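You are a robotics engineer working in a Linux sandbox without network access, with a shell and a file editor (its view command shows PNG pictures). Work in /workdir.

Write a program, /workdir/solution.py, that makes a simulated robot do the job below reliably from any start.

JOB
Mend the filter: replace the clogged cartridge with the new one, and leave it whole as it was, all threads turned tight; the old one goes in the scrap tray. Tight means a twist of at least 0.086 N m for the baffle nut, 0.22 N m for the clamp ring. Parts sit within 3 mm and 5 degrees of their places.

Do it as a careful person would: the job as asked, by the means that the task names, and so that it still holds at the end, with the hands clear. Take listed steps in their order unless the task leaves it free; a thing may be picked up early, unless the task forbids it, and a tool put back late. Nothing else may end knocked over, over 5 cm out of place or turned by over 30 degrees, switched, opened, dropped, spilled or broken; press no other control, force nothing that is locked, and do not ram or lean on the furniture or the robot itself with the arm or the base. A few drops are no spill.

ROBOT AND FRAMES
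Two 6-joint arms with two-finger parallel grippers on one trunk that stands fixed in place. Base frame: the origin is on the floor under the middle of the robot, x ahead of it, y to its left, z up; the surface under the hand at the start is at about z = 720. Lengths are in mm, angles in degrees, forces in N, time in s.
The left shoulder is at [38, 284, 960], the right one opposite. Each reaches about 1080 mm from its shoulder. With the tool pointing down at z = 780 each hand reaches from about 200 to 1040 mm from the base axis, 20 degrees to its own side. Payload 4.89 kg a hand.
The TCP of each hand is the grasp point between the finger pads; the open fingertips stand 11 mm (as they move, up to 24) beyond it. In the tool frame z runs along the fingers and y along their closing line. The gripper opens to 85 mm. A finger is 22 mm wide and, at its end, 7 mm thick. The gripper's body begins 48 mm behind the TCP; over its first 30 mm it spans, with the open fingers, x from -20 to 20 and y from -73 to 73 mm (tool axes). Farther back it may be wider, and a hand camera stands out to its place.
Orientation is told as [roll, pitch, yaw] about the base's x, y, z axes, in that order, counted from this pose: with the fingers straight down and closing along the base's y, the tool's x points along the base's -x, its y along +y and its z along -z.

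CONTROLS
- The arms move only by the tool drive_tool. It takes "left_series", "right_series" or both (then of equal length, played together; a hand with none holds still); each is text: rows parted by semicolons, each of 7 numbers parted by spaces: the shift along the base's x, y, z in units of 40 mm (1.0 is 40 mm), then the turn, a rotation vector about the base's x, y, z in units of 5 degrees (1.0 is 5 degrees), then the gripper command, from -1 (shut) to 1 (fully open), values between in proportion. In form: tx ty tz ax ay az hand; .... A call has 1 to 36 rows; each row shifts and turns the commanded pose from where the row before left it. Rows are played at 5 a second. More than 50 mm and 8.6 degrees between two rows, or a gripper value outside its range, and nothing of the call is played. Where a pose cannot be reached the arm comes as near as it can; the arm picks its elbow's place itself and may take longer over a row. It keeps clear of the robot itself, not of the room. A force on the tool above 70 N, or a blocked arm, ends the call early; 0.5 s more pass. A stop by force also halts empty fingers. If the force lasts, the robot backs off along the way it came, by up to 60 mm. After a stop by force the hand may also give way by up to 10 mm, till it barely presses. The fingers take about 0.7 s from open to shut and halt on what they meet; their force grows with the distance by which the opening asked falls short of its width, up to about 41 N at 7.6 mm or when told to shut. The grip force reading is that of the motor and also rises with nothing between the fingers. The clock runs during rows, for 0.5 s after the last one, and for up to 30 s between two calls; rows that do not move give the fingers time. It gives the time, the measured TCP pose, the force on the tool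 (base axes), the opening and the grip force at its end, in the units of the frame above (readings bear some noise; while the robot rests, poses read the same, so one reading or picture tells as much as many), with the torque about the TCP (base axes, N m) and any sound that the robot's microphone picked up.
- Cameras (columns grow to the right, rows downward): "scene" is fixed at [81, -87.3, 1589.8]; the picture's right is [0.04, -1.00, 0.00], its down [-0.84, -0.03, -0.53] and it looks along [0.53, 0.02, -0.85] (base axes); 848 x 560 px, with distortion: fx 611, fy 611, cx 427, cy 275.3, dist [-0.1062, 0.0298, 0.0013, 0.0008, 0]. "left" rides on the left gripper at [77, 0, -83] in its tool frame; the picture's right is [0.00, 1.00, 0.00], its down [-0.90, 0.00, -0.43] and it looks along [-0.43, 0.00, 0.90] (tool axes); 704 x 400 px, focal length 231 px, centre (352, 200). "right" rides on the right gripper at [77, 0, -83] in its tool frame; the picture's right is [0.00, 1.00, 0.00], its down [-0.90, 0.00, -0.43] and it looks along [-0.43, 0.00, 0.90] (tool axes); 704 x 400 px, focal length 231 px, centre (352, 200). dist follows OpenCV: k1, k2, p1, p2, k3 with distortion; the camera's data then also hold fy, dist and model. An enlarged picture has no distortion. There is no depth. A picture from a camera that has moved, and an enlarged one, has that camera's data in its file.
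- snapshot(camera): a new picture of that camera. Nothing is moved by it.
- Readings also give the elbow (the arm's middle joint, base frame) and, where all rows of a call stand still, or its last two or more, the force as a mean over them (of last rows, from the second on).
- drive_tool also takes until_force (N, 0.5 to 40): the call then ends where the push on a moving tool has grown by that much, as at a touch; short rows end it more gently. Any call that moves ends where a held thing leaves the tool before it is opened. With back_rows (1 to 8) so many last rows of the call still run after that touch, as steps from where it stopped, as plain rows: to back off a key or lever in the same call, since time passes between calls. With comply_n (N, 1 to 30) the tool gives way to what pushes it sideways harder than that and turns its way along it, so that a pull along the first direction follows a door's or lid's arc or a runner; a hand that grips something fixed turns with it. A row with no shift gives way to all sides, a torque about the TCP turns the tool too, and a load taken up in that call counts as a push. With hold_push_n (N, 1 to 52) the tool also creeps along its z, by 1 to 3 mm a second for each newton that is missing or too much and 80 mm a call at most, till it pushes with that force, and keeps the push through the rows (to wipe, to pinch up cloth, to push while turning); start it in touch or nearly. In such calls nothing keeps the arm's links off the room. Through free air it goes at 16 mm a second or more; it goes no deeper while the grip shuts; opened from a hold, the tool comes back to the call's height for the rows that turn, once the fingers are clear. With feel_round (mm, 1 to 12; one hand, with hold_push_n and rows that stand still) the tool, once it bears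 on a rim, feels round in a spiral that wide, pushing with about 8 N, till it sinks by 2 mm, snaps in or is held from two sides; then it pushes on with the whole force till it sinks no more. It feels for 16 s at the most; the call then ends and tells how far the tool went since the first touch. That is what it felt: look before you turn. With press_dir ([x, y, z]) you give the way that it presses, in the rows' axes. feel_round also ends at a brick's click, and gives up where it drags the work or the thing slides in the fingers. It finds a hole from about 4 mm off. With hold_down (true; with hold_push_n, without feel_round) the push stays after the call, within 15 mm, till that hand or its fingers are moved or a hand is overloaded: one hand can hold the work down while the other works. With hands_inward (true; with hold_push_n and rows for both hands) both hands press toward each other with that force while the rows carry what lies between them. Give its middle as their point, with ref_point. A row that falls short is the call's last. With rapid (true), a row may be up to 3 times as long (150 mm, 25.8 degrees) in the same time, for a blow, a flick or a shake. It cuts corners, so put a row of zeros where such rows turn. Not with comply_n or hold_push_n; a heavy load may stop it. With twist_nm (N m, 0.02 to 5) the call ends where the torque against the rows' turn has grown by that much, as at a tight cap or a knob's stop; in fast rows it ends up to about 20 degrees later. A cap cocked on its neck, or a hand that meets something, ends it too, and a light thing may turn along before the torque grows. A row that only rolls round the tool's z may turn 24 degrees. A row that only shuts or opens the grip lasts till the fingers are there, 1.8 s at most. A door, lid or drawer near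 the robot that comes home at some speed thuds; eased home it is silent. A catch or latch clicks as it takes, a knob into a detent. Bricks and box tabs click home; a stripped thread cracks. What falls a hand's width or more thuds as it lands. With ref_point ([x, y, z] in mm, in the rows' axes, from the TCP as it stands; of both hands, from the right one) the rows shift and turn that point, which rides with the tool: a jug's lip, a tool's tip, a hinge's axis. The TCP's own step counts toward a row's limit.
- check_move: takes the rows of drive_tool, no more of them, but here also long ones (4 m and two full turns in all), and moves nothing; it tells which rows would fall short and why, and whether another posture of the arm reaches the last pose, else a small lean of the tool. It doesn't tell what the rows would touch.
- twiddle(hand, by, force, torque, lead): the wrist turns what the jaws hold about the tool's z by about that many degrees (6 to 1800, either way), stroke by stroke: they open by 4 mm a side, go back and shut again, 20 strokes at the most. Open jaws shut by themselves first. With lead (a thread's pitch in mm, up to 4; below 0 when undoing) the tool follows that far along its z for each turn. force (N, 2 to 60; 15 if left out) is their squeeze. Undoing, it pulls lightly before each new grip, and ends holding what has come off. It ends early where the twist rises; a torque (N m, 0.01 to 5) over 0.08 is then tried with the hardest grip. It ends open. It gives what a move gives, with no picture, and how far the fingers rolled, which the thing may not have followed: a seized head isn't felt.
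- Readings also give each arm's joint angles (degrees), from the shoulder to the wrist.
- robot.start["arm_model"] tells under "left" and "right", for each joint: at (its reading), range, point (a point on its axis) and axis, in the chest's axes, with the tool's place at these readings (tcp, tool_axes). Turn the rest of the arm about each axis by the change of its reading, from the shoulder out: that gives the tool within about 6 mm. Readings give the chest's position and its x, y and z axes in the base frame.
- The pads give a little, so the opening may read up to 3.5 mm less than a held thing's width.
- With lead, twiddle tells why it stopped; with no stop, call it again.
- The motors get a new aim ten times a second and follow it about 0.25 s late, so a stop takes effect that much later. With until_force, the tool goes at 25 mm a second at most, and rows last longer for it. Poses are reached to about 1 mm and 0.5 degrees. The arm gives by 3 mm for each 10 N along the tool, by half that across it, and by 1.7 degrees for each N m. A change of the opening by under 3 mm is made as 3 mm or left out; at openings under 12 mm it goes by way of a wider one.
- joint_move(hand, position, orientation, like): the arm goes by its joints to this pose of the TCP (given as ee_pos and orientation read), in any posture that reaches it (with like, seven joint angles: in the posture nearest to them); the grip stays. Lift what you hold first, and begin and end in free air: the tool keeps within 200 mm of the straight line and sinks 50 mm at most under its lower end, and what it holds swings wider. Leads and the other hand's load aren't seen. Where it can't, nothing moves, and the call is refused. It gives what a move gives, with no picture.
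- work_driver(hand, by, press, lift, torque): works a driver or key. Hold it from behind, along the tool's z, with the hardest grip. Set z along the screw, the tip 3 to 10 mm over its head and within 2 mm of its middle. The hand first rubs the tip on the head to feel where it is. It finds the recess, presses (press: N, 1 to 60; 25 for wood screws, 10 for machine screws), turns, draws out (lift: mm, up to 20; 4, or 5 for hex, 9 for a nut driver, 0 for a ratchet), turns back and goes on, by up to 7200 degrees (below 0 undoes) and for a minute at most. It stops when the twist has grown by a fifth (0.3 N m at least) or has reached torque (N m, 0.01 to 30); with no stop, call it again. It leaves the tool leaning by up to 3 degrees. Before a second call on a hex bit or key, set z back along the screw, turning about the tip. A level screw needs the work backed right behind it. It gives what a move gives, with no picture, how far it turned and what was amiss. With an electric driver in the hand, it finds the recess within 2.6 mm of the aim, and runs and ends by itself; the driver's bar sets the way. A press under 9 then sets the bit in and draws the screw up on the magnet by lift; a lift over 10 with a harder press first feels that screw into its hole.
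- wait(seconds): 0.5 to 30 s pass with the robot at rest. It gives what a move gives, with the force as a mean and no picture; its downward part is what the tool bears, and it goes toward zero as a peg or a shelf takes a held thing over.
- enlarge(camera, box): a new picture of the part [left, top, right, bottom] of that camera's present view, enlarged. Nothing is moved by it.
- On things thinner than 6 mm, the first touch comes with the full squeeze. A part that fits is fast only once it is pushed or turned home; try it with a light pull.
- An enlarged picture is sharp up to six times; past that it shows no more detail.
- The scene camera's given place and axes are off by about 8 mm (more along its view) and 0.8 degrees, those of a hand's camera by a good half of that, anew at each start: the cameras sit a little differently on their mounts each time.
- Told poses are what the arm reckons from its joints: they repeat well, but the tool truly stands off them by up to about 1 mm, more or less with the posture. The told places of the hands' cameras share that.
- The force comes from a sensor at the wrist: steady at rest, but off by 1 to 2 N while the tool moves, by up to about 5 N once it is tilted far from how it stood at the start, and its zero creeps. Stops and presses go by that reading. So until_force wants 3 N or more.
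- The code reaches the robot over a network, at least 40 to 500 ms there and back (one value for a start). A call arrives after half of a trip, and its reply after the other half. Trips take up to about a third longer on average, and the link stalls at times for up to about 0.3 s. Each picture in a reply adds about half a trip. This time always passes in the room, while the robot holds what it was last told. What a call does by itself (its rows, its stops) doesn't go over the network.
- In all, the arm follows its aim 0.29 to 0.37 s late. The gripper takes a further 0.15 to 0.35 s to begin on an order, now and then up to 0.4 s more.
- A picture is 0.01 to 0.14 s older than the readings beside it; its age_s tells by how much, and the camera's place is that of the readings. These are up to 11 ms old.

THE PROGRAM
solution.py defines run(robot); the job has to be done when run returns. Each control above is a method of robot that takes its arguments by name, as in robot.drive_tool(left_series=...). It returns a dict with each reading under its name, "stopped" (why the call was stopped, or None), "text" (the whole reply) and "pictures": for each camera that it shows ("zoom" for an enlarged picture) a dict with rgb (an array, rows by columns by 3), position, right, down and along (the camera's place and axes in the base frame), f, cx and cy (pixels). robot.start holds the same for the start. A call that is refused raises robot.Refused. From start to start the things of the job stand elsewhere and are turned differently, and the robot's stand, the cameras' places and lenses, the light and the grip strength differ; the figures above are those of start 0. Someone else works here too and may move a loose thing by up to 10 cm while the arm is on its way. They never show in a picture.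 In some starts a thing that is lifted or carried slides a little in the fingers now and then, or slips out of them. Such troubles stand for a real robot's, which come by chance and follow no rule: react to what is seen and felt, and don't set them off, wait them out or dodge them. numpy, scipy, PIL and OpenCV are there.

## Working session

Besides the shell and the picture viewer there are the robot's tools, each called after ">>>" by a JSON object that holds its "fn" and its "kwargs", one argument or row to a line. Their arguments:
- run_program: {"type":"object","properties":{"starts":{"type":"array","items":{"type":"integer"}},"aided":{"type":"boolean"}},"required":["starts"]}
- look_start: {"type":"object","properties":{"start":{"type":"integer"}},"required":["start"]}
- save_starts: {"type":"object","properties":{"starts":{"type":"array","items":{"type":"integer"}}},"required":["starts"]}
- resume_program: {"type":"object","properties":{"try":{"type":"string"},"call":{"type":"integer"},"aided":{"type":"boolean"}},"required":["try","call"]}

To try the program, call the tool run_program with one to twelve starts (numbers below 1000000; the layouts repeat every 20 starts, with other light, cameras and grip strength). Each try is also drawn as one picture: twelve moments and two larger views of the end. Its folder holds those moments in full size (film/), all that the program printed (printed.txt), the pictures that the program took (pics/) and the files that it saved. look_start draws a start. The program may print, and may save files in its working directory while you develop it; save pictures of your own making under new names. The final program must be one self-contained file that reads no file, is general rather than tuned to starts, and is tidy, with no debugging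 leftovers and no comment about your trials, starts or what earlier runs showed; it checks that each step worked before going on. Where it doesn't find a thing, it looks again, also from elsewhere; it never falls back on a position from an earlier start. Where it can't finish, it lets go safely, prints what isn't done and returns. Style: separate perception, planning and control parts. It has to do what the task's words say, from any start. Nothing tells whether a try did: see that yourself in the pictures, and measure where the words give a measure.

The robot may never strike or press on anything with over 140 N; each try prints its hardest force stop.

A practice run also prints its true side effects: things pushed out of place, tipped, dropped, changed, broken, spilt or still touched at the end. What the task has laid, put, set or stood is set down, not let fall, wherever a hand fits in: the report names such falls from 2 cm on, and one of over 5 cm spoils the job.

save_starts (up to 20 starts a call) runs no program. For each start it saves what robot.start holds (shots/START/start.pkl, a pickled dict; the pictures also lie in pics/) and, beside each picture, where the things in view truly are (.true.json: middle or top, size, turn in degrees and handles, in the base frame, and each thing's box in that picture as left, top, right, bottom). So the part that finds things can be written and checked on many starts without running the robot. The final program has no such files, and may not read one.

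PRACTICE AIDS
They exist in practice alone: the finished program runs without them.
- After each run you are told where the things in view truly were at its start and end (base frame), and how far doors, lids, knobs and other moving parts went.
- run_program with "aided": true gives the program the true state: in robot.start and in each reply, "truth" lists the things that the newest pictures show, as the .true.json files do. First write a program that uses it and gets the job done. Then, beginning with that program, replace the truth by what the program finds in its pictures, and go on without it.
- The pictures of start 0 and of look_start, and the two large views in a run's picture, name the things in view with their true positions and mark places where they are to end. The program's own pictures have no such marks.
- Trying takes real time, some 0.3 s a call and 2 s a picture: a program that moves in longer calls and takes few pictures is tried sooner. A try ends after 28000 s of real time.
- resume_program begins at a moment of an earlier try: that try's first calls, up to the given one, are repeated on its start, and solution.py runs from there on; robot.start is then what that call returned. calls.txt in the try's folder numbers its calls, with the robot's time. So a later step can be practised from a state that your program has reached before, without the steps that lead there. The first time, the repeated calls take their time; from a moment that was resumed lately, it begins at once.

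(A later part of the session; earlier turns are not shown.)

```bash
cd /workdir && ls && wc -l src/* && cat dev/build.sh && cat src/a_head.py src/b_parts.py
```

```text
dev
pics
runs
shots
solution.py
src
start0
  101 src/a_head.py
  129 src/b_parts.py
  332 src/c_see.py
  446 src/d_plan.py
  154 src/e_arm.py
  236 src/f_scout.py
  321 src/g_job.py
 1719 total
cd /workdir; if [ "$1" = final ]; then cat src/*.py > solution.py; else cat src/*.py dev/hooks.py "$@" dev/logwrap.py > solution.py; fi; python3 -c "
import ast;ast.parse(open('/workdir/solution.py').read())"; wc -l solution.py
"""Replace the clogged cartridge of an air filter.

The filter is a stack on one upright axis: cartridge, baffle nut, bowl, guard and
clamp ring. One arm takes it apart, swaps the cartridge and builds it up again.

Lengths are in mm and angles in degrees. A tool pose is (x, y, z, roll, pitch, yaw).
"""

from contextlib import suppress
from dataclasses import dataclass, replace
from enum import Enum
from functools import cache, cached_property
from itertools import chain, product

import cv2
import numpy as np
from scipy import ndimage
from scipy.optimize import least_squares
from scipy.spatial.transform import Rotation

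UP = np.array([0.0, 0.0, 1.0])


class Failure(Exception):
    """A step of the job cannot be completed."""


class Mishap(Failure):
    """A step went wrong in a way that another attempt may mend."""


# =============================================================================
# Geometry
# =============================================================================

def unit(vector):
    return vector / (np.linalg.norm(vector, axis=-1, keepdims=True) + 1e-12)


def heading(yaw):
    return np.array([np.cos(np.radians(yaw)), np.sin(np.radians(yaw)), 0.0])


def azimuth(vector):
    return np.degrees(np.arctan2(vector[1], vector[0]))


def wrapped(angle):
    return (angle + 180.0) % 360.0 - 180.0


def level_distance(a, b):
    return np.linalg.norm(np.asarray(a)[..., :2] - np.asarray(b)[..., :2], axis=-1)


def square_grid(centre, radius, step):
    ticks = step * np.arange(-(radius // step), radius // step + 1)
    x, y = np.meshgrid(ticks, ticks)
    return centre + np.dstack([x, y, np.zeros_like(x)])


def disc_points(centre, radius, step):
    grid = square_grid(centre, radius, step)
    return grid[level_distance(grid, centre) <= radius]


def stacked(points, rises):
    """Each of the points at each of the rises over it."""
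    return (points[..., None, :] + np.outer(rises, UP)).reshape(-1, 3)


def directions(tilts, step):
    """Unit vectors at each of the tilts from upright, all round and a step of degrees apart."""
    return np.array([np.sin(tilt) * heading(yaw) + np.cos(tilt) * UP for tilt in np.radians(tilts)
                     for yaw in np.linspace(0, 360, int(360 * np.sin(tilt) / step) + 2)[1:]])


def tool_pose(point, yaw=0.0, pitch=0.0, roll=0.0):
    return np.array([*point, roll, pitch, yaw], float)


def tool_axes(pose):
    """The tool's x, y and z as columns, in the base frame."""
    return Rotation.from_euler("xyz", pose[3:], degrees=True).as_matrix() * [-1, 1, -1]


def pointing(pose):
    return tool_axes(pose)[:, 2]


def shifted(pose, shift):
    return np.concatenate([pose[:3] + shift, pose[3:]])


def at_height(pose, z):
    return shifted(pose, UP * (z - pose[2]))


def backed_off(pose, distance):
    return shifted(pose, -distance * pointing(pose))


# =============================================================================
# The parts
# =============================================================================

@dataclass(frozen=True, eq=False)
class Part:
    """A turned part, with heights counted from its foot."""

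    name: str
    profile: tuple          # (radius, height) of each rim, from the foot up
    colours: dict           # for each colour, (radius, height) of spots that show it
    seat: float             # its foot above the table in the whole filter
    width: float = 0.0      # what the fingers close on
    hold: float = 0.0       # the TCP above its foot when it is gripped standing
    waists: tuple = ()      # the heights at which it can be gripped when it has fallen over
    shown: tuple = (0, 99)  # the heights between which its outline can be relied on
    contrast: float = 1.0   # how plainly its outline shows when it lies about
    reversible: bool = False

    @property
    def height(self):
        return self.profile[-1][1]

    @property
    def radius(self):
        return max(self.profile)[0]

    @property
    def drums(self):
        """(radius, bottom, top) of the cylinders that fill the profile."""
        return [(min(r0, r1), z0, z1)
                for (r0, z0), (r1, z1) in zip(self.profile, self.profile[1:]) if z1 > z0]

    def girth(self, z, span):
        """Its greatest width within the span of a height."""
        return 2 * max(r for r, bottom, top in self.drums if bottom - span < z < top + span)


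NIPPLE = Part("drain nipple", ((4.5, 69), (4.5, 74), (3, 74), (3, 80), (2, 81)),
              {"brass": ((0.5, 81), (1.2, 81))}, seat=44)
BOWL = Part("bowl", ((24.5, 0), (24.5, 3), (19.5, 3), (19.5, 66), *NIPPLE.profile),
            {"pale": ((22, 0), (24.5, 1.5), (22, 3)), "brass": ((4.5, 72), (3, 76), (1, 81))},
            seat=44, width=38.4, hold=55, waists=(42, 60, 22), contrast=0.85)
GUARD = Part("bowl guard", ((24.5, 0), (24.5, 3), (22, 3), (22, 68), (20.3, 71), (8, 71)),
             {"red": ((22, 52), (22, 63), (14, 71))},
             seat=47, width=44, hold=55, waists=(57, 66, 38), shown=(17, 71))
RING = Part("clamp ring", ((29.2, 0), (29, 15), (22, 16), (22, 60)),
            {"dark": ((29.2, 7), (25, 16))}, seat=38, width=58, hold=23, shown=(0, 30))
NUT = Part("baffle nut", ((3.4, 0), (14.5, 0), (14.5, 3), (11, 6), (11, 17), (3.4, 17)),
           {"pale": ((9, 0), (11, 11), (7, 17))}, seat=83, width=21.6, hold=29.5, waists=(2,))
NEW = Part("new cartridge", ((7.5, 0), (12, 0), (12, 32), (7.5, 32)),
           {"bronze": ((10, 0), (12, 9), (12, 23), (10, 32))},
           seat=51, width=24, hold=31, waists=(16, 3, 29), reversible=True)
OLD = replace(NEW, name="clogged cartridge", colours={"dark": NEW.colours["bronze"]})
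STEM = Part("stem", ((5.8, 0), (5.8, 30), (3, 32), (3, 39)), {}, seat=51)
PORT_HEIGHT = 21.0


@dataclass(frozen=True)
class Thread:
    """A threaded part and the way that a hand turns it."""

    part: Part
    lead: float             # mm for each turn
    travel: float           # mm from tight to free
    tight: float            # the least twist that the job asks for, N m
    wanted: float           # the twist aimed at, N m
    felt: float             # the rise in twist that tells that it is down, N m
    pitch: float            # the tool's slant
    standoff: float         # how far back along the tool the fingers are clear of it
    sweep: float            # degrees for each stroke
    speed: float            # degrees a second

    @property
    def gain(self):
        return self.lead * self.sweep / 360

    @property
    def strokes(self):
        return round(self.travel / self.gain)

    @property
    def opening(self):
        return self.part.width + 14


RING_THREAD = Thread(RING, lead=1.5, travel=4.5, tight=0.22, wanted=0.48, felt=0.3,
                     pitch=-45, standoff=60, sweep=120, speed=30)
NUT_THREAD = Thread(NUT, lead=1.0, travel=6.0, tight=0.086, wanted=0.16, felt=0.085,
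                    pitch=0, standoff=30, sweep=300, speed=42)


@dataclass
class Place:
    """Where a part is: the middle of its foot and the way its axis points."""

    foot: np.ndarray
    axis: np.ndarray
    score: float = 0.0

    def at(self, height):
        return self.foot + height * self.axis

    @property
    def tilt(self):
        return np.degrees(np.arccos(np.clip(self.axis[2], -1, 1)))


def lowest_point(part, place):
    slope = np.sin(np.radians(place.tilt))
    return min(place.at(z)[2] - radius * slope for radius, z in part.profile)


@dataclass
class Tray:
    """The scrap tray: its middle on the table and the heading of its long side."""

    middle: np.ndarray
    yaw: float

    LENGTH, WIDTH, RIM, FLOOR = 120.0, 80.0, 25.0, 4.0

    def inside(self, points):
        """How far the points lie within the tray's outer edge, seen from above."""
        offsets = points - self.middle
        return np.minimum(self.LENGTH / 2 - np.abs(offsets @ heading(self.yaw)),
                          self.WIDTH / 2 - np.abs(offsets @ heading(self.yaw + 90)))
```

```bash
cd /workdir && cat src/c_see.py
```

```text
# =============================================================================
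# Perception: cameras and pictures
# =============================================================================

@dataclass
class Camera:
    """A pinhole camera; the rows of `axes` are its right, down and along."""

    eye: np.ndarray
    axes: np.ndarray
    focal: np.ndarray
    centre: np.ndarray

    @classmethod
    def told(cls, picture):
        return cls(np.array(picture["position"], float),
                   np.array([picture["right"], picture["down"], picture["along"]], float),
                   np.array([picture["f"], picture.get("fy", picture["f"])], float),
                   np.array([picture["cx"], picture["cy"]], float))

    def corrected(self, error):
        """`error` holds a shift in the base frame, then a shift and a turn in its own axes."""
        turn = Rotation.from_rotvec(error[6:], degrees=True).as_matrix()
        return replace(self, eye=self.eye + error[:3] + error[3:6] @ self.axes,
                       axes=turn @ self.axes)

    def local(self, points):
        return (points - self.eye) @ self.axes.T

    def project(self, points):
        local = self.local(points)
        return self.centre + self.focal * local[..., :2] / np.maximum(local[..., 2:], 1.0)

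    def pixels_per_mm(self, point):
        return self.focal[0] / max(self.local(point)[2], 30.0)


class View:
    """One picture with its camera, free of distortion and colour cast."""

    def __init__(self, picture, camera, white):
        self.camera = camera
        self.rgb = (np.asarray(picture["rgb"]) / white).astype(np.float32)
        if np.any(picture.get("dist", 0)):
            matrix = np.vstack([np.column_stack([np.diag(camera.focal), camera.centre]), UP])
            self.rgb = cv2.undistort(self.rgb, matrix, np.array(picture["dist"], float))

    def shows(self, pixels):
        return np.all((pixels > 1) & (pixels < np.array(self.rgb.shape[1::-1]) - 2), axis=-1)

    def lookup(self, image, pixels):
        """The image's values at the pixels; zero outside the picture."""
        shown = self.shows(pixels)
        index = np.rint(pixels * shown[..., None]).astype(int)
        return image[index[..., 1], index[..., 0]] * shown

    def has_colour(self, colour, points):
        return self.lookup(self.colours[colour], self.camera.project(points))

    @cached_property
    def colours(self):
        hsv = cv2.cvtColor(cv2.GaussianBlur(self.rgb, (0, 0), 1.0), cv2.COLOR_RGB2HSV)
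        hue, saturation, value = cv2.split(hsv)
        value /= np.percentile(value, 65) + 1
        golden = (hue > 29) & (hue < 64) & (saturation > 0.33)
        return {"red": ((hue < 16) | (hue > 335)) & (saturation > 0.25),
                "brass": ndimage.binary_dilation(golden),
                "bronze": ndimage.binary_dilation(golden & (value > 0.34)),
                "yellow": (hue > 37) & (hue < 68) & (saturation > 0.25),
                "pale": (saturation < 0.3) & (value > 0.3),
                "grey": (saturation < 0.22) & (value > 0.3),
                "dark": value < np.where(golden, 0.42, 0.65)}

    @cached_property
    def gradients(self):
        """Slopes of the logarithm of each colour, so that shade does not weaken an edge."""
        image = cv2.GaussianBlur(np.log(self.rgb + 20), (0, 0), 1.0)
        return [cv2.Sobel(image, -1, *order, scale=0.125) for order in ((1, 0), (0, 1))]

    def grain(self, blur):
        """The direction of the edge near each pixel as a doubled angle; zero without one."""
        gx, gy = self.gradients
        products = np.dstack([(a * b).sum(axis=2) for a, b in ((gx, gx), (gy, gy), (gx, gy))])
        xx, yy, xy = cv2.split(cv2.GaussianBlur(products, (0, 0), blur))
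        return (xx - yy + 2j * xy) / (xx + yy + 4e-4 / blur)


def white_of(picture):
    """The camera's colour cast, from the bright and nearly grey pixels of a wide picture."""
    pixels = np.asarray(picture["rgb"], float).reshape(-1, 3) + 1
    low, high = pixels.min(axis=1), pixels.max(axis=1)
    greys = pixels[(low > 0.65 * high) & (high > np.percentile(high, 40)) & (high < 245)]
    return np.median(greys / greys.mean(axis=1, keepdims=True), axis=0) if len(greys) else 1.0


def solve_mount(cameras, poses, points):
    """Work out how a hand's camera truly sits, from one fixed point as it appears from
    several poses of the tool. Return the camera's error, the point and the misfit in mm."""
    rows = np.vstack([np.hstack([tool_axes(pose), np.eye(3)]) for pose in poses])
    levers = np.concatenate([pose[:3] - camera.eye for camera, pose in zip(cameras, poses)])
    base_shift = np.linalg.lstsq(rows, levers, rcond=None)[0][3:]
    sights = np.array([camera.local(point) for camera, point in zip(cameras, points)])
    rays = unit(sights)

    def gaps(values):
        error = np.append(base_shift, values[3:])
        gap = np.array([camera.corrected(error).local(values[:3]) for camera in cameras]) - sights
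        return gap - 0.9 * rays * np.sum(gap * rays, axis=1, keepdims=True)

    def misfit(values):
        return np.concatenate([gaps(values).ravel() / 0.2, values[3:6] / 5, values[6:] / 0.5])

    guess = np.append(np.mean(points, axis=0), np.zeros(6))
    values = least_squares(misfit, guess, loss="soft_l1").x
    return (np.append(base_shift, values[3:]), values[:3],
            np.median(np.linalg.norm(gaps(values), axis=1)))


# =============================================================================
# Perception: finding a part by its outline
# =============================================================================

# How far a part may be shifted along and turned about three axes from where it is guessed.
STANDING = np.array([3, 3, 0.05, 0.1, 0.1, 0.1])
UPRIGHT = np.array([5, 5, 5, 0.3, 0.3, 0.3])
ON_AXIS = np.array([0.2, 0.2, 3, 0.5, 0.5, 0.5])
IN_FINGERS = np.array([3, 0.3, 3, 0.3, 4, 0.3])
FREE = np.array([4, 4, 3, 8, 8, 8])


@cache
def outline_samples(part, spacing):
    """Rows of (radius, height, angle, side): rims with side 0, flanks with side 1 or -1."""
    rims = [(r, z, angle, 0) for r, z in part.profile
            for angle in np.linspace(0, 2 * np.pi, int(2 * np.pi * r / spacing) + 7)[1:]]
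    flanks = [(r, z, 0, side) for r, bottom, top in part.drums for side in (-1, 1)
              for z in np.arange(bottom + 2, top - 1.5, spacing)]
    return np.array([row for row in rims + flanks if part.shown[0] <= row[1] <= part.shown[1]])


def lay_out(part, samples, place, eye):
    """The samples' points and tangents as seen from the eye, for one place or many,
    and whether the part's own body leaves them in sight."""
    radius, z, angle, side = samples.T
    foot, axis = np.broadcast_arrays(place.foot, place.axis)
    eye_z = np.sum((eye - foot) * axis, axis=-1, keepdims=True)
    across = eye - foot - eye_z * axis
    eye_x = np.linalg.norm(across, axis=-1, keepdims=True) + 1e-9
    frame = np.stack([across / eye_x, np.cross(axis, across / eye_x), axis], axis=-2)
    angle = angle + side * np.arccos(np.minimum(radius / eye_x, 1))
    x, y, z = np.broadcast_arrays(radius * np.cos(angle), radius * np.sin(angle), z)
    tangents = np.where(side[:, None], UP, np.stack([-y, x, 0 * x], axis=-1) / radius[:, None])

    in_sight = (side == 0) | (eye_x > radius)
    nearest = (y * y - x * (eye_x - x)) / ((eye_x - x) ** 2 + y * y + 1e-9)
    for drum_radius, bottom, top in part.drums:
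        ends = [(level - z) / (eye_z - z + 1e-9) for level in (bottom + 0.05, top - 0.05)]
        enter, leave = np.maximum(np.minimum(*ends), 0), np.maximum(*ends)
        t = np.clip(nearest, enter, leave)
        passes = np.hypot(x + t * (eye_x - x), y - t * y) > drum_radius - 0.05
        in_sight &= passes | (leave < enter)
    return foot[..., None, :] + np.stack([x, y, z], axis=-1) @ frame, tangents @ frame, in_sight


def outline(camera, part, place, spacing=2.0):
    """The outline's pixels, their normals, and which of them are in sight."""
    points, tangents, in_sight = lay_out(part, outline_samples(part, spacing), place, camera.eye)
    pixels = camera.project(points)
    normals = unit(camera.project(points + 0.1 * tangents) - pixels)[..., ::-1] * [1, -1]
    return pixels, normals, in_sight


def edge_score(view, grain, part, place, spacing=2.0):
    """How well the picture's edges run along the outline: 1 at best, about 0 by chance.
    The outline's prevailing direction is discounted, so that mere stripes score nothing."""
    pixels, normals, in_sight = outline(view.camera, part, place, spacing)
    expected = (normals[..., 0] + 1j * normals[..., 1]) ** 2 * in_sight
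    prevailing = expected.sum(axis=-1, keepdims=True) / (in_sight.sum(axis=-1, keepdims=True) + 1)
    weights = np.conj(expected - prevailing) * in_sight
    return (np.sum(view.lookup(grain, pixels) * weights, axis=-1).real
            / (np.sum(expected * weights, axis=-1).real + 1))


def colour_score(view, part, place):
    """The share of the part's surface that shows its colour, for its worst colour."""
    share = np.ones(place.foot.shape[:-1])
    for colour, spots in part.colours.items():
        samples = np.array([(r, z, k * np.pi / 4, 0) for r, z in spots for k in range(8)])
        points, _, in_sight = lay_out(part, samples, place, view.camera.eye)
        match = view.has_colour(colour, points) & in_sight
        share = np.minimum(share, (match.sum(axis=-1) + 0.1) / (in_sight.sum(axis=-1) + 0.2))
    return share


def near_its_colours(view, part, place, scale):
    """A quick test of many places: whether each of the part's colours shows thereabouts."""
    near = True
    for colour, spots in part.colours.items():
        radius, z = np.mean(spots, axis=0)
        around = ndimage.maximum_filter(view.colours[colour], int(2 * radius * scale) + 3)
        near = near & view.lookup(around, view.camera.project(place.at(z)))
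    return near


def nearest_edges(view, pixels, normals, reach):
    """For each pixel the edge along its normal within the reach, and the trust in it."""
    steps = np.linspace(-reach, reach, 41)
    probes = (pixels[:, None] + steps[:, None] * normals[:, None]).astype(np.float32)
    gx, gy = (cv2.remap(image, probes, None, cv2.INTER_CUBIC) for image in view.gradients)
    nx, ny = normals.T[:, :, None, None]
    strength = np.linalg.norm(gx * nx + gy * ny, axis=2) - np.linalg.norm(gx * ny - gy * nx, axis=2)
    crests = strength >= ndimage.maximum_filter1d(strength, 3, mode="constant", cval=np.inf)
    peaks = np.maximum(strength, 0) * crests
    trust = peaks ** 2 / (peaks ** 2 + 0.02 ** 2)
    best = np.argmax(trust * np.exp(-0.7 * (steps / reach) ** 2), axis=1)
    return pixels + steps[best, None] * normals, trust[np.arange(len(best)), best]


def refine(views, part, place, spread, frame):
    """Shift and turn the place, in the frame's axes, till the outline lies on the edges."""
    half = part.height / 2

    def moved(values):
        axis = Rotation.from_rotvec(frame @ values[3:], degrees=True).apply(place.axis)
        return Place(place.at(half) + frame @ values[:3] - half * axis, axis)

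    def match(view, values, reach_mm):
        reach = max(reach_mm * view.camera.pixels_per_mm(place.at(half)), 2.0)
        pixels, normals, in_sight = outline(view.camera, part, moved(values))
        edges, trust = nearest_edges(view, pixels, normals, reach)
        weight = trust * (in_sight & view.shows(pixels)) / (0.3 * reach)
        return view.camera, edges, normals * weight[:, None]

    def misfit(values, matches):
        there = moved(values)
        gaps = np.concatenate([np.sum((outline(camera, part, there)[0] - edges) * pull, axis=1)
                               for camera, edges, pull in matches])
        return np.append(np.sign(gaps) * np.sqrt(np.log1p(gaps ** 2)), values / spread)

    values = np.zeros(6)
    for reach_mm in (3.0, 2.0, 1.2, 0.7, 0.6):
        matches = [match(view, values, reach_mm) for view in views]
        values = least_squares(misfit, values, args=(matches,), x_scale=spread, max_nfev=4).x
    return moved(values)


def find(views, part, guesses, spread, frame=np.eye(3), least=0.5, tries=3):
    """The places near the guesses at which all the views show the part, the best first."""
    feet, axes = (np.reshape(a, (-1, 3)) for a in np.broadcast_arrays(guesses.foot, guesses.axis))
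    middles = feet + axes * part.height / 2
    shown = np.all([view.shows(view.camera.project(middles)) for view in views], axis=0)
    if not shown.any():
        return []
    scales = [view.camera.pixels_per_mm(middles[shown].mean(axis=0)) for view in views]
    coarse = [view.grain(max(0.8 * scale, 1.0)) for view, scale in zip(views, scales)]
    fine = [view.grain(max(0.3 * scale, 0.7)) for view, scale in zip(views, scales)]

    def coloured(place):
        return np.mean([colour_score(view, part, place) for view in views], axis=0)

    def edged(place, grains, spacing):
        return np.mean([edge_score(view, grain, part, place, spacing)
                        for view, grain in zip(views, grains)], axis=0)

    scores = np.zeros(len(feet))
    for view, scale in zip(views, scales):
        shown &= near_its_colours(view, part, Place(feet, axes), scale)
    for some in np.array_split(np.flatnonzero(shown), shown.sum() // 2000 + 1):
        some = some[coloured(Place(feet[some], axes[some])) > 0.3]
        scores[some] = edged(Place(feet[some], axes[some]), coarse, 4.0)

    found = []
    for _ in range(tries):
        best = np.argmax(scores)
        if scores[best] < least / 2:
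            break
        place = refine(views, part, Place(feet[best], axes[best].copy()), spread, frame)
        place.score = edged(place, fine, 2.0)
        if place.score > least and coloured(place) > 0.35:
            found.append(place)
        close_by = np.linalg.norm(middles - middles[best], axis=1) < 5
        scores[close_by & (axes @ axes[best] > 0.9)] = 0
    return best_first(found)


def best_first(places):
    return sorted(places, key=lambda place: -place.score)


def centred(part, middles, axes):
    """The places of a part with any of the middles and any of the axes."""
    return Place(middles[:, None] - axes * part.height / 2, axes)


def lying_guesses(part, spots):
    """Sets of places of a part on its side over any of the spots: flat, or propped up."""
    flat = 90 + np.degrees((part.radius - part.width / 2) / (0.9 * part.height))
    step = 1000 / part.height
    for tilt in flat + step * np.arange(0 if part.reversible else -(32 // step), 32 // step + 1):
        axes = directions([tilt], min(0.6 * step, 20))
        drop = lowest_point(part, Place(-axes[0] * part.height / 2, axes[0]))
        yield centred(part, spots - drop * UP, axes)


# =============================================================================
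# Perception: the table and the tray
# =============================================================================

def bare_table(view, grid):
    """Which points of a level grid the view shows as plain, unbroken table top."""
    slope = np.sqrt(sum((image ** 2).sum(axis=2) for image in view.gradients))
    plain = view.colours["grey"] & ~ndimage.binary_dilation(slope > 0.045)
    labels, _ = ndimage.label(ndimage.binary_opening(
        view.lookup(plain, view.camera.project(grid)), iterations=2))
    return labels == 1 + np.argmax(np.bincount(labels.ravel(), minlength=2)[1:])


def find_tray(view, centre, radius):
    """The yellow tray within the radius of a point on the table, or None."""
    step = 2.0
    grid = square_grid(centre + Tray.RIM * UP, radius, step)
    yellow = ndimage.binary_fill_holes(view.has_colour("yellow", grid))
    disc = cv2.getStructuringElement(cv2.MORPH_ELLIPSE, (19, 19))
    broad = cv2.morphologyEx(yellow.astype(np.uint8), cv2.MORPH_OPEN, disc)
    labels, count = ndimage.label(broad)
    for label in range(1, count + 1):
        middle, size, angle = cv2.minAreaRect(grid[labels == label][:, :2].astype(np.float32))
        if abs(max(size) - Tray.LENGTH) < 16 and abs(min(size) - Tray.WIDTH) < 16:
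            return Tray(np.array([*middle, centre[2]]), angle + 90 * (size[0] < size[1]))
    return None
```

```bash
cd /workdir && cat src/d_plan.py src/e_arm.py
```

```text
# =============================================================================
# Planning: the arms' reach and the hand's shape
# =============================================================================

TABLE_HEIGHT = 720.0
SHOULDERS = {"left": np.array([38.0, 284.0, 960.0]), "right": np.array([38.0, -284.0, 960.0])}
SWIVELS = {"left": np.array([60.0, 420.0, 960.0]), "right": np.array([60.0, -420.0, 960.0])}
FULL_OPENING = 85.0
FINGER_WIDTH = 22.0
PITCH_RANGE = (-48.0, 55.0)


def spare_reach(points, side, direction=-UP):
    """How much farther out the arm could stretch with its tool at the points."""
    links, side_step, wrist_link, hand = 817.0, 134.0, 100.0, 242.0
    wrist = points - hand * direction - SWIVELS[side]
    stretch = np.sqrt(links ** 2 - wrist[..., 2] ** 2) - wrist_link * direction[2]
    return np.hypot(stretch, side_step) - np.linalg.norm(wrist[..., :2], axis=-1)


def drawn_in(pose, side, spare=20.0):
    """The pose, shifted toward the arm if it leaves less reach to spare than this."""
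    lack = max(spare - spare_reach(pose[:3], side, pointing(pose)), 0)
    return shifted(pose, lack * heading(azimuth(SWIVELS[side] - pose[:3])))


def strain(pose, side):
    """A cost that grows as the pose, or the way back from it, nears the end of the reach."""
    points = np.array([pose[:3], backed_off(pose, 50)[:3]])
    return 3 * max(40 - spare_reach(points, side, pointing(pose)).min(), 0)


def handiest_side(points):
    return max(SWIVELS, key=lambda side: spare_reach(np.array(points), side).min())


def viewpoints(point, height, side, yaw=0.0):
    """Poses that look down at a point: from right over it if the arm reaches, or from near."""
    best = drawn_in(at_height(tool_pose(point, yaw), height), side)
    easy = at_height(tool_pose(SHOULDERS[side] * [1, 0.5, 1] + [500, 0, 0], yaw), height)
    return [best + share * (easy - best) for share in (0, 0.15, 0.3, 0.5)]


def fingertip_reach(opening):
    return np.interp(opening, [0, 24, 59, 85], [24, 23.3, 19, 11])


def fingertip_drop(opening, pitch):
    """How far the fingers' lowest corner lies under the TCP."""
    angle = np.radians(abs(pitch))
    return fingertip_reach(opening) * np.cos(angle) + FINGER_WIDTH / 2 * np.sin(angle)


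def hand_spheres(opening):
    """Rows of (x, y, z, radius) in the tool frame that fill fingers, body and camera."""
    tip, half = fingertip_reach(opening), opening / 2
    fingers = [(x, half + 4, z, 4) for x in (-7, 0, 7) for z in (tip - 4, tip - 14, tip - 26)]
    links = [(0, half + 11, -22, 13), (0, half + 17, -42, 16), (0, 48, -66, 21), (0, 20, -68, 21)]
    camera = [(82, 20, -92, 20), (50, 12, -100, 20), (-43, 12, -95, 20)]
    wrist = [(0, 0, -115, 42), (0, 0, -165, 45), (0, 0, -240, 65)]
    one_side = np.array(fingers + links + camera, float)
    return np.vstack([one_side, one_side * [1, -1, 1, 1], wrist])


def gaps_to_columns(pose, spheres, columns):
    """Level distances from the spheres to the columns near them, and heights over them."""
    centres = pose[:3] + spheres[:, :3] @ tool_axes(pose).T
    near = columns[level_distance(columns, centres.mean(axis=0)) < 240]
    return level_distance(centres, near[:, None]), centres[:, 2] - near[:, None, 2]


def crowding(poses, spheres, columns):
    """A cost that grows as the hand comes within 8 mm of something at the poses."""
    clearance = 8.0
    for pose in poses:
        level, over = gaps_to_columns(pose, spheres, columns)
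        clearance = np.min(np.hypot(level, np.maximum(over, 0)) - spheres[:, 3], initial=clearance)
    return 2 * (8 - clearance) + 20 * max(1.5 - clearance, 0) + 200 * max(-clearance, 0)


# =============================================================================
# Planning: parts in the hand
# =============================================================================

def facing_hand(part, place, pose):
    """The place, told so that the top of a reversible part is its end toward the hand."""
    if part.reversible and place.axis @ pointing(pose) > 0:
        return Place(place.at(part.height), -place.axis, place.score)
    return place


@dataclass
class Hold:
    """A way to take hold of a part."""

    pose: np.ndarray
    width: float            # what the fingers close on
    opening: float          # how wide they come in
    cost: float


@dataclass
class Grasp:
    """A part as it sits in the fingers, in the tool frame."""

    part: Part
    foot: np.ndarray
    axis: np.ndarray

    @classmethod
    def of(cls, part, place, pose):
        axes = tool_axes(pose)
        return cls(part, (place.foot - pose[:3]) @ axes, place.axis @ axes)

    @classmethod
    def expected(cls, part, place, pose):
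        """As the part will sit once the closing fingers have squared it up."""
        loose = cls.of(part, facing_hand(part, place, pose), pose)
        axis = unit(loose.axis * ([0, 1, 0] if loose.by_the_ends else [1, 0, 1]))
        middle = (loose.foot + loose.axis * part.height / 2) * [1, 0, 1]
        return cls(part, middle - axis * part.height / 2, axis)

    def place(self, pose):
        axes = tool_axes(pose)
        return Place(pose[:3] + axes @ self.foot, axes @ self.axis)

    @property
    def by_the_ends(self):
        return abs(self.axis[1]) > 0.7

    @property
    def width(self):
        return self.part.height if self.by_the_ends else self.part.width

    @property
    def lean(self):
        """The tool's pitch at which the part is upright."""
        return 90.0 if self.by_the_ends else np.degrees(np.arctan2(self.axis[0], -self.axis[2]))

    @property
    def can_stand(self):
        """A part rights itself from a slant, and the more so the squatter it is."""
        allowance = 16 * self.part.radius / self.part.height
        return abs(self.lean - np.clip(self.lean, *PITCH_RANGE)) < allowance

    @property
    def resting_pitch(self):
        """The tool's pitch that stands the part up or, where none does, lays it level."""
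        tipping = 0 if self.can_stand else np.copysign(93, self.lean)
        return np.clip(self.lean - tipping, *PITCH_RANGE)

    def spheres(self):
        """Rows like those of the hand; the ring hangs round the guard and below it."""
        radius, low = self.part.radius, 0.0
        if self.part is GUARD:
            radius, low = RING.radius, RING.seat - GUARD.seat
        turns = Rotation.from_rotvec(np.outer(range(0, 360, 30), self.axis), degrees=True)
        spokes = turns.apply(unit(np.cross(self.axis, [1, 1, 0])))
        return np.array([[*(self.foot + z * self.axis + r * spoke), 1.0] for spoke in spokes
                         for z in (low, self.part.height) for r in (radius / 3, radius)])

    def pose_on(self, spot, yaw, pitch):
        """The tool's pose that rests the part on the spot."""
        pose = tool_pose(np.zeros(3), yaw, pitch)
        place = self.place(pose)
        middle = place.at(self.part.height / 2)
        return shifted(pose, spot - [middle[0], middle[1], lowest_point(self.part, place)])


# =============================================================================
# Planning: what stands where
# =============================================================================

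class Goal(Enum):
    ASIDE = "standing on the table"
    TRAY = "in the scrap tray"
    SEAT = "in its place in the filter"


class Bench:
    """What is known of the table: the filter's axis, bare ground, tray and parts."""

    RADIUS, STEP = 340.0, 2.5

    def __init__(self, axis):
        self.axis = axis
        self.grid = square_grid(axis, self.RADIUS, self.STEP)
        self.bare = ~self.around(axis, 60)
        self.ports = np.zeros_like(self.bare)
        self.snags = []
        self.tray = None
        self.places = {part: self.seat(part) for part in (OLD, NUT, BOWL, GUARD)}

    def around(self, centre, radius):
        """The region of the grid within the radius of a point."""
        return level_distance(self.grid, centre) < radius

    def set_ground(self, bare):
        """Take the bare table as seen, and count in what the loose things stand on."""
        loose = self.around(self.places[NEW].foot, 28) | (self.tray.inside(self.grid) > -14)
        self.bare = ~ndimage.binary_opening(~(bare | loose), iterations=2)

    def note_snag(self, pose, opening):
        """Remember where the fingertips were when the hand met something unforeseen."""
        tips = hand_spheres(opening)[:, :3]
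        self.snags.append(pose[:3] + tips[tips[:, 2] == tips[:, 2].max()] @ tool_axes(pose).T)

    def seat(self, part):
        return Place(self.axis + part.seat * UP, UP)

    def rise(self, part):
        return self.places[part].foot[2] - self.seat(part).foot[2]

    def on_filter(self, place):
        return level_distance(place.foot, self.axis) < 15

    def others(self, part):
        return [(other, place) for other, place in self.places.items() if other is not part]

    @property
    def bowl_is_covered(self):
        return level_distance(self.places[GUARD].foot, self.places[BOWL].foot) < 15

    def fulfils(self, part, goal):
        """Whether the part is at its goal; for the nut, to be on its thread is enough."""
        place = self.places[part]
        middle = place.at(part.height / 2)
        if goal is Goal.TRAY:
            height = lowest_point(part, place) - self.axis[2]
            return self.tray.inside(middle) > 12 and height < Tray.FLOOR + 6
        if goal is Goal.SEAT:
            in_line = level_distance(place.foot, self.axis) < 2.5 and place.tilt < 4
            highest = 2.5 + (NUT_THREAD.travel if part is NUT else 0)
            return in_line and -2.5 < self.rise(part) < highest
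        stands_aside = level_distance(middle, self.axis) > 70 and place.tilt < 15
        return stands_aside and not self.bowl_is_covered

    def obstacles(self, without=None):
        """The tops of upright columns that stand for all that the hand should not meet.
        Things that are not known are taken to be the taller the wider they are."""
        from_axis = level_distance(self.grid, self.axis)
        unknown = 30 + 1.5 * self.STEP * ndimage.distance_transform_edt(~self.bare)
        heights = np.select(
            [from_axis < 8, from_axis < 40, self.ports & (from_axis < 64), from_axis < 82],
            [STEM.seat + STEM.height, BOWL.seat, PORT_HEIGHT + 7, 6], np.minimum(unknown, 270))
        tops = self.grid + heights[..., None] * UP
        columns = [tops[::2, ::2][~self.bare[::2, ::2]], *self.snags]
        if self.tray:
            columns.append(self.grid[np.abs(self.tray.inside(self.grid) - 2) < 2] + Tray.RIM * UP)
        for part, place in self.others(without):
            slope = np.sin(np.radians(place.tilt))
            for radius, bottom, top in part.drums + (RING.drums[:1] if part is GUARD else []):
                columns += [disc_points(place.at(z) + radius * slope * UP, radius + 1, 3.0)
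                            for z in (bottom, (bottom + top) / 2, top)]
        return np.vstack(columns)

    def ground_under(self, points):
        """The points set down on the table or on the tray's floor."""
        floor = Tray.FLOOR * (self.tray.inside(points) > 0) if self.tray else 0.0
        return points + (self.axis[2] + floor - points[..., 2])[..., None] * UP

    def _vacant(self, points, part):
        """Whether the filter's head and the other parts leave room for the part there."""
        vacant = level_distance(points, self.axis) > 30 + 0.7 * part.radius
        for other, place in self.others(part):
            gap = level_distance(points, place.at(other.height / 2))
            vacant &= gap > 0.7 * (part.radius + other.radius)
        return vacant

    def may_rest(self, part, place):
        """Whether the part could be there: on the filter's head, or else on the ground."""
        middle = place.at(part.height / 2)
        height = lowest_point(part, place) - self.ground_under(middle)[2]
        from_axis = level_distance(middle, self.axis)
        if from_axis < 30 or self.on_filter(place):
            return height > (part.seat if from_axis < 10 else RING.seat) - 12
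        return self._vacant(middle, part) and -7 < height < (14 if from_axis < 90 else 7)

    def resting_places(self, part, region):
        """Sets of guesses at how a loose part may have come to rest in a region."""
        open_ground = ndimage.binary_dilation(self.bare, iterations=5) | self.around(self.axis, 120)
        spots = self.grid[open_ground & region]
        spots = self.ground_under(spots[self._vacant(spots, part)])
        guesses = [Place(spots, UP), *lying_guesses(part, spots[::2])]
        if part is NUT:
            guesses.append(Place(spots + part.height * UP, -UP))
        if region[self.around(self.axis, 2)].any():
            feet = stacked(disc_points(self.seat(part).foot, 7, 2.0), range(-2, 76, 2))
            step = min(800 / part.height, 25)
            askew = directions(np.arange(step, 56, step), step)
            guesses += [Place(feet, UP), Place(feet[::2, None], askew)]
        return guesses


# =============================================================================
# Planning: poses and routes
# =============================================================================

class Planner:
    """Chooses poses for one arm. Lists of choices come with the best first."""

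    def __init__(self, bench, side):
        self.bench, self.side, self.axis = bench, side, bench.axis

    def route(self, start, end, opening, grasp):
        """The poses over start and end between which hand and load clear everything."""
        spheres, margin = hand_spheres(opening), 16.0
        if grasp:
            spheres = np.vstack([spheres, grasp.spheres()])
        columns = self.bench.obstacles(without=grasp.part if grasp else None)
        height = min(max(start[2], end[2]), self.axis[2] + 200)
        count = int(level_distance(start, end) / 12 + np.abs(end - start)[3:].max() / 8)
        for pose in np.linspace(start, end, count + 2)[1:-1]:
            level, over = gaps_to_columns(pose, spheres, columns)
            short = (spheres[:, 3] + margin - over)[level < spheres[:, 3] + margin]
            height = np.max(pose[2] + short, initial=height)
        raised = [at_height(pose, max(pose[2], height)) for pose in (start, end)]
        return [drawn_in(pose, self.side, spare=5) for pose in raised]

    def viewing_yaw(self, part, point):
        """A yaw of the tool at which no close neighbour stands between camera and point."""
        neighbours = [self.axis] + [place.foot for _, place in self.bench.others(part)]
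        nearest = min(neighbours, key=lambda other: level_distance(other, point))
        is_close = 15 < level_distance(nearest, point) < 70
        return np.clip(azimuth(nearest - point), -85, 85) if is_close else 0.0

    # ---- taking hold ----

    def holds(self, part, place):
        options = self._standing_holds if place.tilt < 35 else self._fallen_holds
        columns = self.bench.obstacles(without=part)

        def total(hold):
            way_in = [backed_off(hold.pose, distance) for distance in (30, 15, 0)]
            spheres = np.vstack([hand_spheres(hold.opening), hand_spheres(hold.width + 3)])
            return hold.cost + strain(hold.pose, self.side) + crowding(way_in, spheres, columns)

        return sorted(options(part, place), key=total)

    @staticmethod
    def _standing_holds(part, place):
        opening = max(part.width + 16, 2 * part.radius + 8)
        for yaw, pitch in product(range(-120, 121, 15), (0, -20, -35)):
            pose = backed_off(tool_pose(place.at(part.hold - 12), yaw, pitch), 12)
            yield Hold(pose, part.width, opening, abs(yaw) / 15 + 2 * abs(pitch))

    def _fallen_holds(self, part, place):
        """The cheap holds are those from which the part can be stood up. The others serve
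        to get it out of a tight spot first."""
        def pose_at(z, yaw, pitch, back):
            pose = backed_off(tool_pose(place.at(z), wrapped(yaw), pitch), back)
            lowest = self.bench.ground_under(pose[:3])[2] + 2 + fingertip_drop(part.width, pitch)
            return at_height(pose, max(pose[2], lowest))

        inverted, along = place.tilt > 145, azimuth(place.axis) + np.array([0, 180])
        yaws, pitches = range(-180, 180, 30) if inverted else along, (-45, 0, 45, 52)
        for cost, gap, back in ((0, 14, 12), (12, 7, 18)):
            for (rank, waist), yaw, pitch in product(enumerate(part.waists), yaws, pitches):
                pose = pose_at(waist, yaw, pitch, back)
                grasp = Grasp.expected(part, place, pose)
                useful = abs(pitch) > 40 if inverted else grasp.can_stand
                turning = abs(pitch + grasp.lean) / 8 if useful else 60 + abs(pitch)
                width = part.girth(waist, FINGER_WIDTH)
                yield Hold(pose, width, width + gap, cost + 15 * rank + turning)
            if part.height < FULL_OPENING / 2 and 65 < place.tilt < 115:
                for yaw in along + 90:
                    pose = pose_at(part.height / 2, yaw, 0, back)
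                    yield Hold(pose, part.height, part.height + gap, cost + 70)

    # ---- setting down ----

    def release_poses(self, grasp, goal, best_yaw=0.0):
        """Poses that bring the held part to its goal."""
        part, tray, slants = grasp.part, self.bench.tray, [0]
        spheres, columns = hand_spheres(part.width + 16), self.bench.obstacles(without=part)
        if goal is Goal.SEAT:
            spots = [self.bench.seat(part).foot]
            columns = columns[level_distance(columns, self.axis) > 35]
        elif goal is Goal.TRAY:
            middle, along = tray.middle + Tray.FLOOR * UP, heading(tray.yaw)
            spots, slants = [middle, middle - 20 * along, middle + 20 * along], [0, -15, -30]
        else:
            spots = self._parking_spots(part)[:24:6]
        options = []
        for (rank, spot), slant, turn in product(enumerate(spots), slants, range(-150, 151, 30)):
            pitch = grasp.resting_pitch + slant
            pose = grasp.pose_on(spot, best_yaw + turn, pitch)
            pose = at_height(pose, max(pose[2], spot[2] + fingertip_drop(part.width, pitch)))
            cost = 3 * rank + 2 * abs(slant) + abs(turn) / 10 + strain(pose, self.side)
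            options.append((cost + crowding([pose], spheres, columns), pose))
        return [pose for _, pose in sorted(options, key=lambda option: option[0])]

    def _parking_spots(self, part):
        """Free spots in easy reach and away from edges and other things."""
        bench = self.bench
        spots = bench.grid[::4, ::4].reshape(-1, 3)
        room = bench.STEP * ndimage.distance_transform_edt(bench.bare)[::4, ::4].ravel()
        room = np.minimum(room, 10 - bench.tray.inside(spots))
        apart = np.min([level_distance(spots, place.at(other.height / 2))
                        for other, place in bench.others(part)], axis=0)
        spare = spare_reach(spots + 200 * UP, self.side)
        merit = (np.minimum(room, 75) + np.minimum(apart, 105) + 0.4 * np.minimum(spare, 120)
                 - 0.4 * level_distance(spots, self.axis))
        free = (room > RING.radius + 8) & (apart > 70) & (spare > 30)
        return spots[free][np.argsort(-merit[free])]

    @staticmethod
    def headroom(part, goal):
        """How far over its goal a part has to be held to be clear of what it goes onto."""
        if goal is not Goal.SEAT:
            return Tray.RIM + 14
        inner = {GUARD: BOWL, BOWL: NUT}.get(part, STEM)
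        return inner.seat + inner.height + 16 - (RING if part is GUARD else part).seat

    # ---- threads ----

    def thread_pose(self, thread, yaw, rise=0.0):
        """The grasp on a threaded part that stands `rise` over its seat. A slanted hand
        stays a little short of the axis, to keep its palm off the guard."""
        point = self.bench.seat(thread.part).at(thread.part.hold + rise)
        return tool_pose(point + thread.pitch / 11 * heading(yaw), yaw, thread.pitch)

    def stroke_middles(self, thread):
        """Yaws about which the hand can sweep; the wrist's own middle faces from the shoulder."""
        easy = azimuth(self.axis - SHOULDERS[self.side]) if thread.sweep > 180 else 0.0
        spheres, columns = hand_spheres(thread.opening), self.bench.obstacles()
        columns = columns[level_distance(columns, self.axis) > 60]

        def cost(middle):
            yaws = middle + np.linspace(-0.5, 0.5, 9) * thread.sweep
            poses = [self.thread_pose(thread, yaw) for yaw in yaws]
            return abs(middle - easy) + crowding(poses, spheres, columns)

        return sorted(easy + np.arange(-45, 46, 15), key=cost)

    def helix(self, pose, end_yaw, lead):
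        """Waypoints that screw the tool about the filter's axis from the pose to a yaw."""
        def screwed(turn):
            offset = Rotation.from_euler("z", turn, degrees=True).apply(pose[:3] - self.axis)
            point = self.axis + offset + lead * turn / 360 * UP
            return tool_pose(point, pose[5] + turn, pose[4], pose[3])

        angle = end_yaw - pose[5]
        return [screwed(turn) for turn in np.linspace(0, angle, int(abs(angle) / 24) + 2)[1:]]


# =============================================================================
# Control: one arm and its camera
# =============================================================================

class Arm:
    """Drives one arm to absolute poses and keeps its latest readings."""

    ROWS_PER_SECOND = 5
    ROWS_PER_CALL = 36
    PLAIN_TURN_SPEED = 42.0

    def __init__(self, robot, side):
        self.robot, self.side = robot, side
        self.aim = np.zeros(6)
        self._read(robot.start)
        self.aim = self.pose.copy()
        self.asked_opening = FULL_OPENING
        self.grasp = None

    def _read(self, reply):
        def reading(name):
            return np.array(reply[f"{self.side}_{name}"], float)

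        self.pose = np.concatenate([reading("ee_pos"), reading("orientation")])
        self.pose[5] = self.aim[5] + wrapped(self.pose[5] - self.aim[5])
        self.force, self.torque = reading("force"), reading("wrist_torque")
        self.opening = float(reading("opening"))

    def _series(self, poses):
        hand = np.clip(2 * self.asked_opening / FULL_OPENING - 1, -1, 1)
        rows = []
        for before, after in zip([self.aim, *poses], poses):
            turn = Rotation.from_matrix(tool_axes(after) @ tool_axes(before).T)
            row = [*(after - before)[:3] / 40, *turn.as_rotvec(degrees=True) / 5, hand]
            rows.append(" ".join(f"{value:.5f}" for value in row))
        return {f"{self.side}_series": "; ".join(rows)}

    def _steps(self, targets, speed, turn_speed):
        poses, last = [], self.aim
        for target in targets:
            seconds = max(np.linalg.norm((target - last)[:3]) / speed,
                          np.linalg.norm((target - last)[3:]) / turn_speed)
            count = max(1, int(np.ceil(seconds * self.ROWS_PER_SECOND - 1e-6)))
            poses.extend(np.linspace(last, target, count + 1)[1:])
            last = target
        return poses

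    def _play(self, poses, bound, **stops):
        """Play one row for each pose; return whether a stop that was asked for ended it."""
        try:
            reply = self.robot.drive_tool(**self._series(poses), **stops)
        except self.robot.Refused as refusal:
            raise Mishap(f"a move was refused: {refusal}") from None
        self.aim = (self.aim + poses[-1]) / 2
        self._read(reply)
        if reply["stopped"] or "out of reach" in reply["text"]:
            self.aim = self.pose.copy()
            if not any(words in reply["text"] for words in ("as was asked", "amount asked")):
                raise Mishap(reply["stopped"] or "a pose is out of reach")
            return True
        self.aim = poses[-1].copy()
        if not bound:
            error = self.pose - self.aim
            self.aim += error * (0.5 if np.abs(error).max() < 1.5 else 1.0)
        return False

    def reaches(self, *targets):
        poses = self._steps(targets, speed=2000, turn_speed=250)
        try:
            return "would fall short" not in self.robot.check_move(**self._series(poses))["text"]
        except self.robot.Refused:
            return False

    def move(self, *targets, speed=180.0, turn_speed=40.0, bound=False, **stops):
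        """Go through the targets. Return True if a force or twist that was asked for
        ended the move; any other stop is a Mishap. `bound` tells that the hand bears
        on something, so that its lag behind the aim is no drift to be corrected."""
        poses = self._steps(targets, speed, turn_speed)
        if turn_speed > self.PLAIN_TURN_SPEED:
            stops["rapid"] = True
        return any(self._play(poses[first:first + self.ROWS_PER_CALL], bound, **stops)
                   for first in range(0, len(poses), self.ROWS_PER_CALL))

    def feel(self, target, speed=25.0, force=5.0, bound=False):
        """Go slowly toward the target; return True if the hand met something first."""
        return self.move(target, speed=speed, bound=bound, until_force=force)

    def travel(self, planner, target):
        """Go to the target over everything on the bench."""
        over = planner.route(self.aim, target, max(self.opening, self.asked_opening), self.grasp)
        self.move(*over, target, speed=120 if self.grasp else 200)

    def settle(self, target):
        """Take out what error is left from the target, in free air."""
        for _ in range(3):
            if np.abs(self.pose - target).max() > 0.55:
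                self.move(target)

    def rest(self, seconds=0.6):
        self._play([self.aim] * int(np.ceil(seconds * self.ROWS_PER_SECOND)), bound=True)

    def set_fingers(self, opening):
        self.asked_opening = min(opening, FULL_OPENING)
        self._play([self.aim], bound=True)

    def first_reachable(self, options, path=lambda pose: [pose]):
        for option in options:
            if self.reaches(*path(option)):
                return option
        raise Mishap(f"the {self.side} arm does not reach there")

    def park(self):
        """Go up and out to its own side, out of the other arm's way."""
        spot = SHOULDERS[self.side] * [1, 2, 1] + [390, 0, 220]
        self.move(at_height(self.aim, max(self.aim[2], TABLE_HEIGHT + 320)), tool_pose(spot))


class Eye:
    """The camera on an arm's hand."""

    def __init__(self, arm):
        self.arm = arm
        picture = arm.robot.start["pictures"][arm.side]
        camera, axes = Camera.told(picture), tool_axes(arm.pose)
        self.in_tool = replace(camera, eye=(camera.eye - arm.pose[:3]) @ axes,
                               axes=camera.axes @ axes)
        self.size = np.array(np.shape(picture["rgb"])[1::-1])
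        self.white = white_of(picture)
        self.error = np.zeros(9)

    def _take(self, middle, zoom):
        half = self.size / 2 / np.clip(zoom, 1.2, 6.0)
        middle = np.clip(middle, half, self.size - half)
        box = [int(round(value)) for value in (*(middle - half), *(middle + half))]
        picture = self.arm.robot.enlarge(camera=self.arm.side, box=box)["pictures"]["zoom"]
        return View(picture, Camera.told(picture).corrected(self.error), self.white)

    def look_round(self):
        """The widest view that the fingers leave free."""
        return self._take(self.size * [0.5, 0.0], 1.6)

    def look_at(self, point, radius):
        """A view that is filled by a ball of the radius about the point."""
        pose, axes = self.arm.pose, tool_axes(self.arm.pose)
        camera = replace(self.in_tool, eye=pose[:3] + axes @ self.in_tool.eye,
                         axes=self.in_tool.axes @ axes.T).corrected(self.error)
        zoom = self.size[1] / (2 * radius * camera.pixels_per_mm(point))
        return self._take(camera.project(point), zoom)

    def look_at_part(self, part, place, slack=12.0):
        radius = np.hypot(part.radius, part.height / 2) + slack
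        return self.look_at(place.at(0.55 * part.height), radius)
```

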